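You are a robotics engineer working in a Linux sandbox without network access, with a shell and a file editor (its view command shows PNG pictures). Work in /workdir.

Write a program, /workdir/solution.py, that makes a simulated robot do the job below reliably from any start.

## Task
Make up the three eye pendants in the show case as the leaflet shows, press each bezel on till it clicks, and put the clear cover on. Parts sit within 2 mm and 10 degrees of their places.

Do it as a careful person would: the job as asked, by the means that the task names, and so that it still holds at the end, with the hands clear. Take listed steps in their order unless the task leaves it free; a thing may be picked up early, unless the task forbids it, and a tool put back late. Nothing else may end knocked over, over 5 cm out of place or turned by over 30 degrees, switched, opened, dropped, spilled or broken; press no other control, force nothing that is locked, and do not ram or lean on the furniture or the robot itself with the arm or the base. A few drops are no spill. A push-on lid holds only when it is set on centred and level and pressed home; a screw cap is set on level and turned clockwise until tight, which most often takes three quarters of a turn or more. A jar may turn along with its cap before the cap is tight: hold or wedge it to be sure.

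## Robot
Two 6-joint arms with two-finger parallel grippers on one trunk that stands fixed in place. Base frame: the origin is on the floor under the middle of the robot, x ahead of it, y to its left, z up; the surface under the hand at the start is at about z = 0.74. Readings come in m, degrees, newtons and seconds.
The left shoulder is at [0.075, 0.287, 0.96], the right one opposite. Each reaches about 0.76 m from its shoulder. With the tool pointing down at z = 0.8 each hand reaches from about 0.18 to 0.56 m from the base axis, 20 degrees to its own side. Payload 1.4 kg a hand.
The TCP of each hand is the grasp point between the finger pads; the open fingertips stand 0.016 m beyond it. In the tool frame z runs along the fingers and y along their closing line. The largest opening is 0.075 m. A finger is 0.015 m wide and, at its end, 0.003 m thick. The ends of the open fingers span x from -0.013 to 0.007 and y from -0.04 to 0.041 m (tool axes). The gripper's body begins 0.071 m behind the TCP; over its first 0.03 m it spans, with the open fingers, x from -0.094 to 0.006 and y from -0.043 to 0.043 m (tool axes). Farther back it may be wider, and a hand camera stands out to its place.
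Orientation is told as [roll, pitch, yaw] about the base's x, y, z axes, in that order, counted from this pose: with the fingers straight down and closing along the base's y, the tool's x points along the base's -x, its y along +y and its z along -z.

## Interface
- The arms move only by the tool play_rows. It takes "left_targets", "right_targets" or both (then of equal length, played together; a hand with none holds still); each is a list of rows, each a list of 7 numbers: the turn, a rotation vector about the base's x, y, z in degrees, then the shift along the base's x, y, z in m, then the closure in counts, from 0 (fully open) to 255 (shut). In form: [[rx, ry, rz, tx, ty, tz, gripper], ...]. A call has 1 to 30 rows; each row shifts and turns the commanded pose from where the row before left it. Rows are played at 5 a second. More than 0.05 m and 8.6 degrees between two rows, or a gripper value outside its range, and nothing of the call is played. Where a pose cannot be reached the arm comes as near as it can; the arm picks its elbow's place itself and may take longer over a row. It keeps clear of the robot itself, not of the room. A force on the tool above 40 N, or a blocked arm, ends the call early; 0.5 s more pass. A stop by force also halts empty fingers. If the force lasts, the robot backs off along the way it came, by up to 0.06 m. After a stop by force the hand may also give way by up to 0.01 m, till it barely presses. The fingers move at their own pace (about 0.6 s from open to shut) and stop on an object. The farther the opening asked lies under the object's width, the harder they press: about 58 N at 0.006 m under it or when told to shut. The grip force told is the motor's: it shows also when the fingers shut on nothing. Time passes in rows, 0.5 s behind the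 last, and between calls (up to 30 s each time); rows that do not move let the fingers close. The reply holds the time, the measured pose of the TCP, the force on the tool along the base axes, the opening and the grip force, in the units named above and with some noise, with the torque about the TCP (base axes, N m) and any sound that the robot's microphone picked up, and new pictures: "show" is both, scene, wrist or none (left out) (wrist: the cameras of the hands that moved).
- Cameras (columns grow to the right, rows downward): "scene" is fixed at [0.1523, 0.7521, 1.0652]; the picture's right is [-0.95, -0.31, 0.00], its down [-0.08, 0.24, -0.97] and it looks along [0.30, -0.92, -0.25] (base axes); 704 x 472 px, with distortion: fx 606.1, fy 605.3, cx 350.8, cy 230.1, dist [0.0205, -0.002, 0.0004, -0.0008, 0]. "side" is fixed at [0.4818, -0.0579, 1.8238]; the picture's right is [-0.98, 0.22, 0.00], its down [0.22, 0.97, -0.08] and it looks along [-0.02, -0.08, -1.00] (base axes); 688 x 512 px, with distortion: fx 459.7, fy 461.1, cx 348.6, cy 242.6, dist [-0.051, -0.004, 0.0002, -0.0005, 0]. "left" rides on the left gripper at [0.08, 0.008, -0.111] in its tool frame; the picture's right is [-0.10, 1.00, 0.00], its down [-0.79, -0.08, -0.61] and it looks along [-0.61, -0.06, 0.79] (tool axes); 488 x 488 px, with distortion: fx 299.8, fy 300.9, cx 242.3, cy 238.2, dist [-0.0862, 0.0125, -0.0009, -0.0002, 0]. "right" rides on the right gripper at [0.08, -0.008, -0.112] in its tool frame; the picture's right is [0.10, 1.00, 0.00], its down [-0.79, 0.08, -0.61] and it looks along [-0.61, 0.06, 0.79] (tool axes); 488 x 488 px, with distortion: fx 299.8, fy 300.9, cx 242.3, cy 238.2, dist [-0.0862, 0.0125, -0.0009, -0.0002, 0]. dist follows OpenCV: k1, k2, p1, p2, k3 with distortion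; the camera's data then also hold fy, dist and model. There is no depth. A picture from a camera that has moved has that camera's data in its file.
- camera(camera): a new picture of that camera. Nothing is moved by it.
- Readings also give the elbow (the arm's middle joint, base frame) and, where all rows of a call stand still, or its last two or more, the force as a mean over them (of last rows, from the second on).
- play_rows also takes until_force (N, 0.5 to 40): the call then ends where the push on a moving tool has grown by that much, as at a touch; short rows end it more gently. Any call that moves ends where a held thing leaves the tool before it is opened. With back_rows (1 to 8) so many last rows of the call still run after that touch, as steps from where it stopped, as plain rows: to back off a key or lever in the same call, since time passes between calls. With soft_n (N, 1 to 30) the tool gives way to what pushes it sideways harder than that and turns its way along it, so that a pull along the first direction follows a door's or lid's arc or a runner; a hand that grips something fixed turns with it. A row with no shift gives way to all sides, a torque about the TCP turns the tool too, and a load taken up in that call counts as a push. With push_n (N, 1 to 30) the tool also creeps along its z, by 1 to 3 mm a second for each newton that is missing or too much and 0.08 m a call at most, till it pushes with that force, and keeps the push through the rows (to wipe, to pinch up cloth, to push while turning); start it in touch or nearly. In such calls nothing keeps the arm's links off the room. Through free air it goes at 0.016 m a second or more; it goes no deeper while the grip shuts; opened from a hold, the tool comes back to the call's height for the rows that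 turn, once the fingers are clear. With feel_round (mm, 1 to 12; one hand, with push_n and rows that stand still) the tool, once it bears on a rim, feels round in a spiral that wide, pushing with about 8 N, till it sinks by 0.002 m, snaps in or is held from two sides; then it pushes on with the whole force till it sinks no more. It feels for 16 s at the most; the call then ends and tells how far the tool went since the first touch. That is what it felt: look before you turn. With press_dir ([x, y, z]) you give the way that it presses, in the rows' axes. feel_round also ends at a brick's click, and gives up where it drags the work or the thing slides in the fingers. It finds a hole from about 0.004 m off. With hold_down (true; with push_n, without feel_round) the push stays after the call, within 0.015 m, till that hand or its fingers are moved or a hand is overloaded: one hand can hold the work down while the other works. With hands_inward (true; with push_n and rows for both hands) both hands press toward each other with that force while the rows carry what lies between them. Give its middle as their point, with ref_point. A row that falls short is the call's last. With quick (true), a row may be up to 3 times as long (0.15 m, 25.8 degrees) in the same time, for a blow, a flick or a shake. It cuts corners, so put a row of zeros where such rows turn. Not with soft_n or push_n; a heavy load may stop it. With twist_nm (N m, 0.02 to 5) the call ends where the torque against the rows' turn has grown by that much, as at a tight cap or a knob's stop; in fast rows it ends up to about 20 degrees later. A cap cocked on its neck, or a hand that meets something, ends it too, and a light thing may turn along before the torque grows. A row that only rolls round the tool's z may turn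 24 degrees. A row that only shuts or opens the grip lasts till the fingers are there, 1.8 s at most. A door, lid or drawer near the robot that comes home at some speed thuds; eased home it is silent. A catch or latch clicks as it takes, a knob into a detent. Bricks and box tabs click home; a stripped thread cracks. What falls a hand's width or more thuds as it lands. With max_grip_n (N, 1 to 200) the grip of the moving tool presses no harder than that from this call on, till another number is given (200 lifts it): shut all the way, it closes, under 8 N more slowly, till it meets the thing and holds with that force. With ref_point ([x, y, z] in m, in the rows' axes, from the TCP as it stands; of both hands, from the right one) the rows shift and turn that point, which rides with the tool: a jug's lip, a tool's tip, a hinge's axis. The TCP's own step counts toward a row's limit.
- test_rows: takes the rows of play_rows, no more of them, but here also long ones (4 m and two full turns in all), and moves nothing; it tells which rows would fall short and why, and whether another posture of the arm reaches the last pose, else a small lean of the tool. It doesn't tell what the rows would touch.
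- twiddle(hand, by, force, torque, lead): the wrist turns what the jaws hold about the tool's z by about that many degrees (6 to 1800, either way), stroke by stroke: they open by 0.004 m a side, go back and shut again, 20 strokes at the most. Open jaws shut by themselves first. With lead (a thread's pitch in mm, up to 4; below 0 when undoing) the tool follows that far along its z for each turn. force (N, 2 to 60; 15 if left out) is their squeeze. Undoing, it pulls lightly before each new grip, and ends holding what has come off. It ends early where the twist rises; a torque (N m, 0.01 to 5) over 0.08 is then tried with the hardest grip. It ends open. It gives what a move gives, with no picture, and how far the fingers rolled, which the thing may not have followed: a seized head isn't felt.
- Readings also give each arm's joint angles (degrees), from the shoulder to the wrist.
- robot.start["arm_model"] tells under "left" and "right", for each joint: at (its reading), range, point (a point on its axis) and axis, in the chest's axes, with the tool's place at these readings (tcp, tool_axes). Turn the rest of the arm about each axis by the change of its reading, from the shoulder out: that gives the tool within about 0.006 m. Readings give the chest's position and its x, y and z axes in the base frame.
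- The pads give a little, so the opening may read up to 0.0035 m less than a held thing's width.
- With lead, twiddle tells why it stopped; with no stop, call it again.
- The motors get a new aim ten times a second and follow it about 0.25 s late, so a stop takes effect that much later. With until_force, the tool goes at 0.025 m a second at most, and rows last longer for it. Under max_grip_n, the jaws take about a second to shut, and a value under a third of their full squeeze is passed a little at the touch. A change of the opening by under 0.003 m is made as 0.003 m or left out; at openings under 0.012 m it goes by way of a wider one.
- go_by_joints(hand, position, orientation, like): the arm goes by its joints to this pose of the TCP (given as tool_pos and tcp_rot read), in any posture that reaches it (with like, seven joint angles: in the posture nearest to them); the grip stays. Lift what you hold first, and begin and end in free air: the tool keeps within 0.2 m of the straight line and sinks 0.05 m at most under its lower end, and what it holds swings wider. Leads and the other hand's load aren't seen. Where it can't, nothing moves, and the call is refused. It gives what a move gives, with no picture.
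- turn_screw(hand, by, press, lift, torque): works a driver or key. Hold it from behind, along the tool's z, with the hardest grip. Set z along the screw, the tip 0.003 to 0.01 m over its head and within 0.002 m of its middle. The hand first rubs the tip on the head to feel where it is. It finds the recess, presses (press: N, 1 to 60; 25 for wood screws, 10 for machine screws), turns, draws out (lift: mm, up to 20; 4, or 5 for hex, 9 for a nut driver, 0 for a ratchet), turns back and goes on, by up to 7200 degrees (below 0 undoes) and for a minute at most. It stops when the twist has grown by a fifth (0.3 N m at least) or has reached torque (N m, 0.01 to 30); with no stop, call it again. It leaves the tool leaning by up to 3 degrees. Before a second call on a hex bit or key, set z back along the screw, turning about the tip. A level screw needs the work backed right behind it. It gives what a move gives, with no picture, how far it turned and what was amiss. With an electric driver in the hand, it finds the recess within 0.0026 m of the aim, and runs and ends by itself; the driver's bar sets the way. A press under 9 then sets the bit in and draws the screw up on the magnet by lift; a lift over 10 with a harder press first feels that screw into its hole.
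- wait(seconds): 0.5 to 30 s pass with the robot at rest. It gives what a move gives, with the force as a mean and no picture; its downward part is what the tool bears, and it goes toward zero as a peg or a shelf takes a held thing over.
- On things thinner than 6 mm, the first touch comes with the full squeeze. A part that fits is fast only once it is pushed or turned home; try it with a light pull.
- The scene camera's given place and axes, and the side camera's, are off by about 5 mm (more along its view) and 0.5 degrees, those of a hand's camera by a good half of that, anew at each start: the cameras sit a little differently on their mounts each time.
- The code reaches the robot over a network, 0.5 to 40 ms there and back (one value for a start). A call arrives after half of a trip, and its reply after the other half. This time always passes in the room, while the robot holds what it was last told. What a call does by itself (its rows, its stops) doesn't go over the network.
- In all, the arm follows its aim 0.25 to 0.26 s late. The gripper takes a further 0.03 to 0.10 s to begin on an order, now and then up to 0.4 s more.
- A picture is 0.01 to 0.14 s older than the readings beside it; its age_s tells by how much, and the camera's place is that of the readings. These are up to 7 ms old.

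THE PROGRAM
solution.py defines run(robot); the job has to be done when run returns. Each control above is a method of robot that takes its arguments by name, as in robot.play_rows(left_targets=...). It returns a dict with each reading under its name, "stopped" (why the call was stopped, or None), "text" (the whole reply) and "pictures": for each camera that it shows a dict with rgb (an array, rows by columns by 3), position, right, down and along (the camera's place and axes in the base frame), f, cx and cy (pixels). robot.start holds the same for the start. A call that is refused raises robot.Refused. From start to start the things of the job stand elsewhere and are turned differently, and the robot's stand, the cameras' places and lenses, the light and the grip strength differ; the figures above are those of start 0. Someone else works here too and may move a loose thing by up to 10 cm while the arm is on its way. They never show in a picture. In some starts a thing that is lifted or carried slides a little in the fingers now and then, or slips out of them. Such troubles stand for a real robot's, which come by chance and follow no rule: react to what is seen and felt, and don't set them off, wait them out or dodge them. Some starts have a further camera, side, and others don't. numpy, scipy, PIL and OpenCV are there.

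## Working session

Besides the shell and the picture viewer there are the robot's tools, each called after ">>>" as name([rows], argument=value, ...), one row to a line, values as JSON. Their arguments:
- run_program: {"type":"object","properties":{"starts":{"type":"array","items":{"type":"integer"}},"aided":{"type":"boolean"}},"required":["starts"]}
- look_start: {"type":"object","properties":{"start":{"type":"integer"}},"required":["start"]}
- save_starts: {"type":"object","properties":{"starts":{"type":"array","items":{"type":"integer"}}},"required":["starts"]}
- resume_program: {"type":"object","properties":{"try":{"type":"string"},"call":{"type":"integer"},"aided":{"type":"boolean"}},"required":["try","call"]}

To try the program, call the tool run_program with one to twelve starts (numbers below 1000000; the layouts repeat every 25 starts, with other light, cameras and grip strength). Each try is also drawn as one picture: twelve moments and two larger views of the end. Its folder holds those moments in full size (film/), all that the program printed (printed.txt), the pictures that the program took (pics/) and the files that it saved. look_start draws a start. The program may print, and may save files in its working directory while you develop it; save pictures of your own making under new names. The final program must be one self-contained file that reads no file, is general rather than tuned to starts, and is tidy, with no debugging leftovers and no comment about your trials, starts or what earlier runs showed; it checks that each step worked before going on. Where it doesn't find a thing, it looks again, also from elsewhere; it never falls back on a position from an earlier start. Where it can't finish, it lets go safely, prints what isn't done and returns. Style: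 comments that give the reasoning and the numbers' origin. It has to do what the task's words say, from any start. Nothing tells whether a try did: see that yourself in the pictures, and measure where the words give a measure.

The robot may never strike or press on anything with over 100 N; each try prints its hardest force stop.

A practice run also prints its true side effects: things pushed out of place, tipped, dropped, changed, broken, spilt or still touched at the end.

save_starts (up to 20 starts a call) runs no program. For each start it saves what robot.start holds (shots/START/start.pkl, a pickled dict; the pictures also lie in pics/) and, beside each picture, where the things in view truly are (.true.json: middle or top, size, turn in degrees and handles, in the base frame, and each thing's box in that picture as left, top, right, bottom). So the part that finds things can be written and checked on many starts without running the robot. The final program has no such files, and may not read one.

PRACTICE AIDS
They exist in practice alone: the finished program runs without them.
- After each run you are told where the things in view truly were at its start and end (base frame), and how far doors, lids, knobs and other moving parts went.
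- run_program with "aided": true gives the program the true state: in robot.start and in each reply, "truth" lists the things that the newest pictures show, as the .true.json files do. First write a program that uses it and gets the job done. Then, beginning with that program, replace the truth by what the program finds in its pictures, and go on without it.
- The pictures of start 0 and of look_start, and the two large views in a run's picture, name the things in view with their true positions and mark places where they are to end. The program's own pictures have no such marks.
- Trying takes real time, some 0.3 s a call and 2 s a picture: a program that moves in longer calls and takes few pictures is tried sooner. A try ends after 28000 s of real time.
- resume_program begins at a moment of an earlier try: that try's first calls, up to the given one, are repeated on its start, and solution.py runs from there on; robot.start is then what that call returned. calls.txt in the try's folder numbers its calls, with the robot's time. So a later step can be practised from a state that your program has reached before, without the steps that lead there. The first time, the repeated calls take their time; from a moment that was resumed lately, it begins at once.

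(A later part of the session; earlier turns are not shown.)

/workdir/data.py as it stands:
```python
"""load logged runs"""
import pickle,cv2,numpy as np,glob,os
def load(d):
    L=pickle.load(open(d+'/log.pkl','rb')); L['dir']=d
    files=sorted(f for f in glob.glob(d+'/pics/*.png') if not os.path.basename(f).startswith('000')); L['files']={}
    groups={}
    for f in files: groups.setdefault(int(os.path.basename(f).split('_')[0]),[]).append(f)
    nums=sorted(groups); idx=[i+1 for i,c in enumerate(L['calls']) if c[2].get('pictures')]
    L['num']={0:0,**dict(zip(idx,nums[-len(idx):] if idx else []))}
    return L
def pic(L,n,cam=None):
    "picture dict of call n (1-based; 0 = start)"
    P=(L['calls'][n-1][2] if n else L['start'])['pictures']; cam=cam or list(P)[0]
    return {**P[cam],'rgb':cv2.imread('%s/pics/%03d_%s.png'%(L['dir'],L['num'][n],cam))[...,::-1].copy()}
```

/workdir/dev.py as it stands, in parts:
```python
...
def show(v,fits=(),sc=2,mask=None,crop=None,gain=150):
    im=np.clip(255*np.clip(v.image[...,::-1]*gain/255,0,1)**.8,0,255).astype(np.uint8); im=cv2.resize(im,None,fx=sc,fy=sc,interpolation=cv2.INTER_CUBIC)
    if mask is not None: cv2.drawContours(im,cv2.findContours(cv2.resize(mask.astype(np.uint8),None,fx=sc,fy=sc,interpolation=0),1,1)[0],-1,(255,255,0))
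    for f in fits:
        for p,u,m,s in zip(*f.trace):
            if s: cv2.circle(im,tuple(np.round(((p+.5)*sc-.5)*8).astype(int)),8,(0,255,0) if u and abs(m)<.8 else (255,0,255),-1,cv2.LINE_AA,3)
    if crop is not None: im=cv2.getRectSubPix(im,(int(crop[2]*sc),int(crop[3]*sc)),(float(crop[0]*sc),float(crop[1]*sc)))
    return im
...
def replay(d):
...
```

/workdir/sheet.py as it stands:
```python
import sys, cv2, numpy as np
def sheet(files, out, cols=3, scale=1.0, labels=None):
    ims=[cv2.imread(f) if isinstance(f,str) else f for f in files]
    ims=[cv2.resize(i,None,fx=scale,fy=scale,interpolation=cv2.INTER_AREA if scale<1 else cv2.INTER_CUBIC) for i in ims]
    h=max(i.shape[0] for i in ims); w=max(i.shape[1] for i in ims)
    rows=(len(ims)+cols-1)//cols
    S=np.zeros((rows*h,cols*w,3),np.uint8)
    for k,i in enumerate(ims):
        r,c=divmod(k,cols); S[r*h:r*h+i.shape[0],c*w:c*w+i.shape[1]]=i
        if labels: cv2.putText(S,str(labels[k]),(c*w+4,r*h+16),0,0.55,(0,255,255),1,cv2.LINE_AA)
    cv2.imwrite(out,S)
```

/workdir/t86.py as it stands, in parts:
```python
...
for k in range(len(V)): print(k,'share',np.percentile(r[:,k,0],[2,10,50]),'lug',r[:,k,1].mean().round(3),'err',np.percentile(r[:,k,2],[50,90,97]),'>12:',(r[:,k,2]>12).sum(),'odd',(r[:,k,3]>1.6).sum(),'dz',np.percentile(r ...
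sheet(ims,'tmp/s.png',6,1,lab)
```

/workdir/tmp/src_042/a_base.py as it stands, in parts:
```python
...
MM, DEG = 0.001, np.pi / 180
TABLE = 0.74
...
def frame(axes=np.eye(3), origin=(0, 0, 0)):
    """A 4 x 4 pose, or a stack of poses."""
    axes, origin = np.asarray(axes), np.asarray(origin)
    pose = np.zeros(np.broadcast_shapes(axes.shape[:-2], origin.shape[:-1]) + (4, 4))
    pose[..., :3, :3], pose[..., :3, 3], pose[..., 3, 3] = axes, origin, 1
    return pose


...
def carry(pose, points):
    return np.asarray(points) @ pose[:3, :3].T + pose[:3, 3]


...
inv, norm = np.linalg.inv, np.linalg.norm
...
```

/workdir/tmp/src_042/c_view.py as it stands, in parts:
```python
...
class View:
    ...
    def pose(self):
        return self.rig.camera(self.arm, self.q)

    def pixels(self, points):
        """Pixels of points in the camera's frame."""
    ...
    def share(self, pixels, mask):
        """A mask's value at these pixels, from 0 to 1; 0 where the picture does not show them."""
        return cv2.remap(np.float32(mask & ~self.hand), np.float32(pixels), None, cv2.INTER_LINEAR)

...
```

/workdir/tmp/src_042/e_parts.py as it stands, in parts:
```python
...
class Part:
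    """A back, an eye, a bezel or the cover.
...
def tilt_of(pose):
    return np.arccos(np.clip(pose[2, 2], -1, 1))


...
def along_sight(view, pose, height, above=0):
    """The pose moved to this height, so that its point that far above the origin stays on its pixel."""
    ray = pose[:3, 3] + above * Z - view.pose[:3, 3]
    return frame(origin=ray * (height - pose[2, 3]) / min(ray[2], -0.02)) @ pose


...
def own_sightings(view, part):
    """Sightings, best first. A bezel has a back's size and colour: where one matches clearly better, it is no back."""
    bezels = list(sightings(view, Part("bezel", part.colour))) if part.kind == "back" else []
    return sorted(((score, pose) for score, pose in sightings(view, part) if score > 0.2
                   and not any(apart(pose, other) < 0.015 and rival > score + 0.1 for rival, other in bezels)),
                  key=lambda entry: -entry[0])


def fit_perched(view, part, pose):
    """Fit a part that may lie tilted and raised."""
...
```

```bash
cd /workdir && cat > t92.py <<'E'
from dev import *
L,rig,views=replay('runs/043_start248'); ims=[]
part=Part('eye','orange'); true=frame(origin=(.497,-.027,.7545))
for v in views:
    if v.n not in (70,73,84,95,103,128): continue
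    S=own_sightings(v,part); fits=[]
    print(v.n,[(round(s,2),(p[:3,3]*1e3).round()) for s,p in S],'true on table',(along_sight(v,true,TABLE,part.waist)[:3,3]*1e3).round())
    for s,p in S[:2]:
        f=fit_perched(v,part,p); print('   ',f.share.round(2),(f.pose[:3,3]*1e3).round(),round(tilt_of(f.pose)/DEG)); fits.append(f)
    f=fit_perched(v,part,along_sight(v,true,TABLE+.004,part.waist)); print('   from true',f.share.round(2),(f.pose[:3,3]*1e3).round(),round(tilt_of(f.pose)/DEG))
    c=v.pixels(carry(inv(v.pose),true[:3,3]+5*MM*Z))
    ims.append(show(v,fits,sc=3,mask=v.has['orange'],crop=(*c,125)))
sheet(ims[:4],'tmp/s.png',4,1,['']*4)
E
python t92.py
```

```text
70 [(np.float64(0.58), array([528., 106., 741.])), (np.float64(0.26), array([511., -88., 770.])), (np.float64(0.2), array([507., -38., 740.]))] true on table [504. -23. 740.]
    0.67 [522. 106. 741.] 9
    0.46 [500. -86. 783.] 34
   from true 0.35 [502. -32. 754.] 28Traceback (most recent call last):
  File "/workdir/t92.py", line 12, in <module>
    ims.append(show(v,fits,sc=3,mask=v.has['orange'],crop=(*c,125)))
               ~~~~^^^^^^^^^^^^^^^^^^^^^^^^^^^^^^^^^^^^^^^^^^^^^^^^
  File "/workdir/dev.py", line 24, in show
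    if crop is not None: im=cv2.getRectSubPix(im,(int(crop[2]*sc),int(crop[3]*sc)),(float(crop[0]*sc),float(crop[1]*sc)))
                                                                      ~~~~^^^
IndexError: tuple index out of range
```

View /workdir/tmp/s.png

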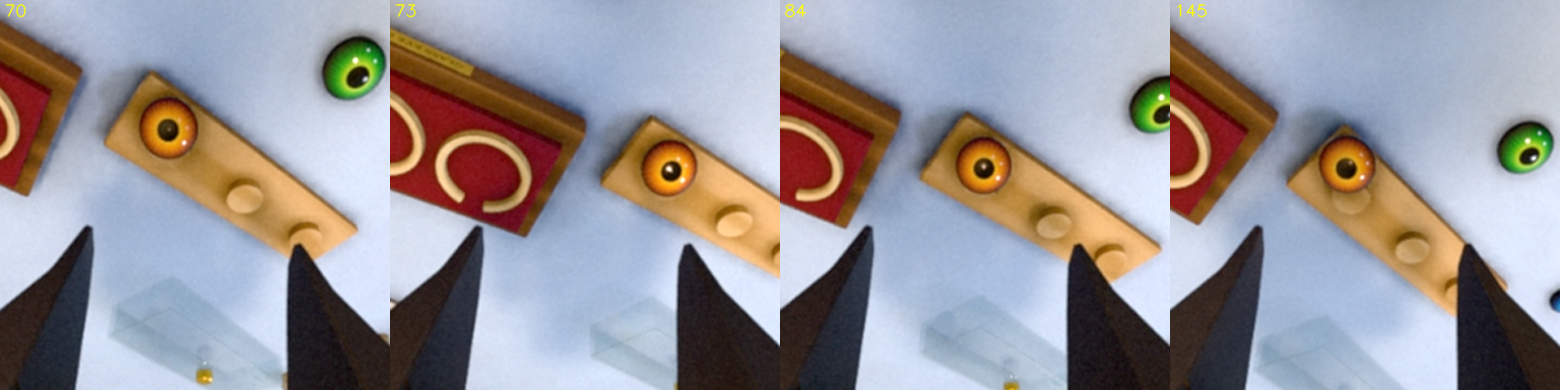

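```bash
cd /workdir && sed -i 's/crop=(\*c,125)/crop=(*c,125,125)/' t92.py && python t92.py | cut -c1-200
```

```text
70 [(np.float64(0.58), array([528., 106., 741.])), (np.float64(0.26), array([511., -88., 770.])), (np.float64(0.2), array([507., -38., 740.]))] true on table [504. -23. 740.]
    0.67 [522. 106. 741.] 9
    0.46 [500. -86. 783.] 34
   from true 0.35 [502. -32. 754.] 28
73 [(np.float64(0.26), array([504., -35., 740.])), (np.float64(0.22), array([527., 111., 740.]))] true on table [504. -19. 740.]
    0.56 [505. -40. 743.] 33
    0.43 [524. 101. 752.] 24
   from true 0.46 [503. -19. 743.] 36
84 [(np.float64(0.37), array([507., -36., 740.])), (np.float64(0.29), array([524., 111., 740.]))] true on table [505. -21. 740.]
    0.49 [502. -39. 743.] 32
    0.62 [527. 115. 740.] 33
   from true 0.47 [505. -25. 743.] 33
95 [(np.float64(0.36), array([503., -34., 740.])), (np.float64(0.31), array([524.,  45., 740.])), (np.float64(0.25), array([524., 113., 740.]))] true on table [505. -21. 740.]
    0.5 [504. -37. 742.] 29
    0.43 [521.  41. 744.] 31
   from true 0.4 [496. -24. 754.] 35
103 [(np.float64(0.35), array([523., 111., 740.])), (np.float64(0.31), array([506., -37., 740.])), (np.float64(0.31), array([527.,  51., 740.]))] true on table [505. -21. 740.]
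    0.56 [524. 114. 741.] 20
    0.54 [506. -38. 740.] 31
   from true 0.36 [505. -28. 745.] 32
128 [(np.float64(0.3), array([528.,  61., 740.])), (np.float64(0.24), array([504., -39., 740.]))] true on table [504. -22. 740.]
    0.53 [525.  57. 742.] 25
    0.47 [503. -37. 737.] 32
   from true 0.49 [501. -26. 754.] 9
```

View /workdir/tmp/s.png

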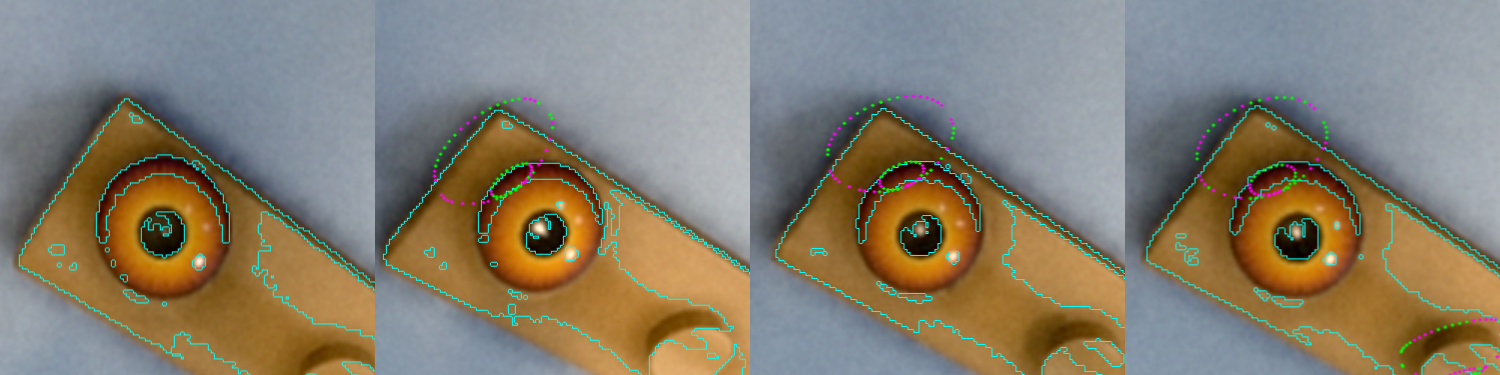

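```bash
cd /workdir; cat t64.py; cat t65.py; ls tmp/det | wc -l; python - <<'E'
import pickle
L=pickle.load(open('runs/037_start173/log.pkl','rb'))
print([c[2]['truth'] for c in L['calls'] if c[2].get('truth')][3][:3])
E
```

```text
"detection samples -> tmp/det/*.pkl: views (raw) with the loose, flat parts that show in full"
from dev import *
import copy
os.makedirs('tmp/det',exist_ok=True)
NAME={'back':'locket back','eye':'locket eye','bezel':'snap bezel','cover':'case cover'}
for d in sys.argv[1:]:
    L,rig,views=replay(d); S={n:k['rig'] for n,a,k in L['notes'] if 'rig' in k}; C={n:k['contents'] for n,a,k in L['notes'] if 'contents' in k}
    nend=[n for n,a,k in L['notes'] if a[:1]==(' wall',)][0]; final=S[max(n for n in S if n<=nend)]
    # identity: places of the survey's finds and of good close looks
    ident=[(a[1],np.array(a[3])/1e3) for n,a,k in L['notes'] if a[:1]==(' found',) and n<=nend and a[2]>.6]
    ident+=[(a[1],np.array(a[6])) for n,a,k in L['notes'] if a[:1]==('  move',) and a[6] is not None]
    ident+={'102':[('silver back',np.array([.258,-.056,0]))],'123':[('silver back',np.array([.395,-.55,0]))]}.get(d[-3:],[])
    out=[]; seen={}
    for v in views:
        if v.n<=nend: rig.state=final.copy(); v.hand=v.hand_mask()
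        if v.opening<.07: continue
        items=[]
        for t in v.truth:
            c=np.array(t['centre'])
            if t['name'] not in NAME.values() or t['name']=='case cover' or c[2]>.7465 or t['tilt']>2: continue
            names={nm for nm,p in ident if NAME[nm.split()[-1]]==t['name'] and norm((p-c)[:2])<.025}
            if len(names)!=1: continue
            if any(u is not t and u['name']=='locket eye' and norm((np.array(u['centre'])-c)[:2])<.033 for u in v.truth): continue
            if t['name']=='locket back': c=c-4.5*MM*level(t['yaw']*DEG+np.pi/2)
            nm=names.pop(); dist=norm(c-v.pose[:3,3]); px=v.pixels(carry(inv(v.pose),c+level(ROUND)*.027))
            if dist<.42 and v.shows(px).all() and (v.pose[2,3]-TABLE)/dist>.55:
                key=(nm,tuple((c/.02).round()),dist<.27); seen[key]=seen.get(key,0)+1
                if seen[key]<=3: items.append((nm,c,dist,t['yaw']))
        if not items: continue
        r=copy.copy(rig); r.state=rig.state.copy(); r.contents=C.get(v.n,[]); a=copy.copy(v.arm); a.robot=a.true_pose=None; r.mounts={a:rig.mounts[v.arm]}; a.q=v.q; a.opening=v.opening
        out.append(dict(d=d[5:8]+'_'+d[14:],n=v.n,rig=r,arm=a,pic=pic(L,v.n),items=items))
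    pickle.dump(out,open('tmp/det/%s.pkl'%d[5:],'wb')); print(d[-3:],len(out),sum(len(o['items']) for o in out),end='; ',flush=True)
"detection benchmark: t65.py pattern [show]"
from dev import *
import re, collections, multiprocessing
def one(f):
    rows=[]
    for s in pickle.load(open(f,'rb')):
        items=[i for i in s['items'] if re.search(sys.argv[1],i[0])]
        if not items: continue
        v=View(s['rig'],s['arm'],s['pic'])
        for nm,c,dist,yaw in items:
            col,kind=nm.split(); p=Part(kind,col); near=lambda q:norm((q[:3,3]-c)[:2])<.025
            S=list(sightings(v,p)); true=max([x for x in S if near(x[1])],key=lambda x:x[0],default=(0,None)); false=max([x[0] for x in S if not near(x[1])],default=0)
            ex=cross=crossex=np.nan
            if dist<.27 and true[1] is not None: ex=examine(v,p,true[1])+2*bool(p.perched)
            if kind!='eye':
                o=Part('back' if kind=='bezel' else 'bezel',col); x=max([x for x in sightings(v,o) if near(x[1])],key=lambda x:x[0],default=(0,None)); cross=x[0]
                if dist<.27 and kind=='bezel': crossex=x[1] is not None and examine(v,o,x[1])
            rows.append((nm,s['d'],s['n'],dist,true[0],false,ex,cross,crossex,c))
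    return rows
R=sum(multiprocessing.Pool(2).map(one,sorted(glob.glob('tmp/det/*.pkl'))),[]); pickle.dump(R,open('tmp/det.pkl','wb'))
for nm in sorted({r[0] for r in R}):
  for close in(1,0):
    a=np.array([r[3:9] for r in R if r[0]==nm and (r[3]<.27)==close],float)
    print(nm,'near' if close else 'far',len(a),'true',np.percentile(a[:,1],[0,5,20,50]),'<.3:',(a[:,1]<.3).sum(),'false',np.percentile(a[:,2],[90,100]),'cross',np.percentile(a[:,4],[90,100]),*(['exam fails',(a[:,3]%2==0).sum(),'perched',(a[:,3]>1).sum(),'as back',np.nansum(a[:,5])] if close else []))
if sys.argv[2:]:
    ims=[];lab=[]
    for r in sorted(R,key=lambda r:r[4]-(r[6]%2==0))[:24]:
        s=[s for s in pickle.load(open(glob.glob('tmp/det/%s_start%s.pkl'%tuple(r[1].split('_')))[0],'rb')) if s['n']==r[2]][0]; v=View(s['rig'],s['arm'],s['pic'])
        px=v.from_above(frame(origin=r[9]),(200,200),.0006); im=np.uint8(255*np.clip(v.sample(px)[...,::-1]*.7,0,1)**.8); ims.append(im); lab.append('%s:%d %.2f %s'%(r[1][4:],r[2],r[4],r[6]))
    sheet(ims,'tmp/s.png',8,1,lab)
32
[{'name': 'show case', 'centre': [0.556, -0.166, 0.755], 'size': [0.192, 0.086, 0.03], 'yaw': -85.0, 'tilt': 0, 'foot_top_z': [0.74, 0.77]}, {'name': 'locket back', 'centre': [0.6, -0.461, 0.744], 'size': [0.039, 0.048, 0.009], 'yaw': -101.0, 'tilt': 0, 'foot_top_z': [0.74, 0.749]}, {'name': 'locket eye', 'centre': [0.422, 0.029, 0.746], 'size': [0.03, 0.03, 0.012], 'yaw': -88.0, 'tilt': 0, 'foot_top_z': [0.74, 0.752]}]
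```

```bash
cd /workdir && wc -l src/*.py && cat t92.py && cat t65.py
```

```text
   132 src/a_base.py
   196 src/b_arm.py
   313 src/c_view.py
    94 src/d_case.py
   429 src/e_parts.py
   271 src/f_plan.py
   680 src/g_job.py
  2115 total
from dev import *
L,rig,views=replay('runs/043_start248'); ims=[]
part=Part('eye','orange'); true=frame(origin=(.497,-.027,.7545))
for v in views:
    if v.n not in (70,73,84,95,103,128): continue
    S=own_sightings(v,part); fits=[]
    print(v.n,[(round(s,2),(p[:3,3]*1e3).round()) for s,p in S],'true on table',(along_sight(v,true,TABLE,part.waist)[:3,3]*1e3).round())
    for s,p in S[:2]:
        f=fit_perched(v,part,p); print('   ',f.share.round(2),(f.pose[:3,3]*1e3).round(),round(tilt_of(f.pose)/DEG)); fits.append(f)
    f=fit_perched(v,part,along_sight(v,true,TABLE+.004,part.waist)); print('   from true',f.share.round(2),(f.pose[:3,3]*1e3).round(),round(tilt_of(f.pose)/DEG))
    c=v.pixels(carry(inv(v.pose),true[:3,3]+5*MM*Z))
    ims.append(show(v,fits,sc=3,mask=v.has['orange'],crop=(*c,125,125)))
sheet(ims[:4],'tmp/s.png',4,1,['']*4)
"detection benchmark: t65.py pattern [show]"
from dev import *
import re, collections, multiprocessing
def one(f):
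    rows=[]
    for s in pickle.load(open(f,'rb')):
        items=[i for i in s['items'] if re.search(sys.argv[1],i[0])]
        if not items: continue
        v=View(s['rig'],s['arm'],s['pic'])
        for nm,c,dist,yaw in items:
            col,kind=nm.split(); p=Part(kind,col); near=lambda q:norm((q[:3,3]-c)[:2])<.025
            S=list(sightings(v,p)); true=max([x for x in S if near(x[1])],key=lambda x:x[0],default=(0,None)); false=max([x[0] for x in S if not near(x[1])],default=0)
            ex=cross=crossex=np.nan
            if dist<.27 and true[1] is not None: ex=examine(v,p,true[1])+2*bool(p.perched)
            if kind!='eye':
                o=Part('back' if kind=='bezel' else 'bezel',col); x=max([x for x in sightings(v,o) if near(x[1])],key=lambda x:x[0],default=(0,None)); cross=x[0]
                if dist<.27 and kind=='bezel': crossex=x[1] is not None and examine(v,o,x[1])
            rows.append((nm,s['d'],s['n'],dist,true[0],false,ex,cross,crossex,c))
    return rows
R=sum(multiprocessing.Pool(2).map(one,sorted(glob.glob('tmp/det/*.pkl'))),[]); pickle.dump(R,open('tmp/det.pkl','wb'))
for nm in sorted({r[0] for r in R}):
  for close in(1,0):
    a=np.array([r[3:9] for r in R if r[0]==nm and (r[3]<.27)==close],float)
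    print(nm,'near' if close else 'far',len(a),'true',np.percentile(a[:,1],[0,5,20,50]),'<.3:',(a[:,1]<.3).sum(),'false',np.percentile(a[:,2],[90,100]),'cross',np.percentile(a[:,4],[90,100]),*(['exam fails',(a[:,3]%2==0).sum(),'perched',(a[:,3]>1).sum(),'as back',np.nansum(a[:,5])] if close else []))
if sys.argv[2:]:
    ims=[];lab=[]
    for r in sorted(R,key=lambda r:r[4]-(r[6]%2==0))[:24]:
        s=[s for s in pickle.load(open(glob.glob('tmp/det/%s_start%s.pkl'%tuple(r[1].split('_')))[0],'rb')) if s['n']==r[2]][0]; v=View(s['rig'],s['arm'],s['pic'])
        px=v.from_above(frame(origin=r[9]),(200,200),.0006); im=np.uint8(255*np.clip(v.sample(px)[...,::-1]*.7,0,1)**.8); ims.append(im); lab.append('%s:%d %.2f %s'%(r[1][4:],r[2],r[4],r[6]))
    sheet(ims,'tmp/s.png',8,1,lab)
```

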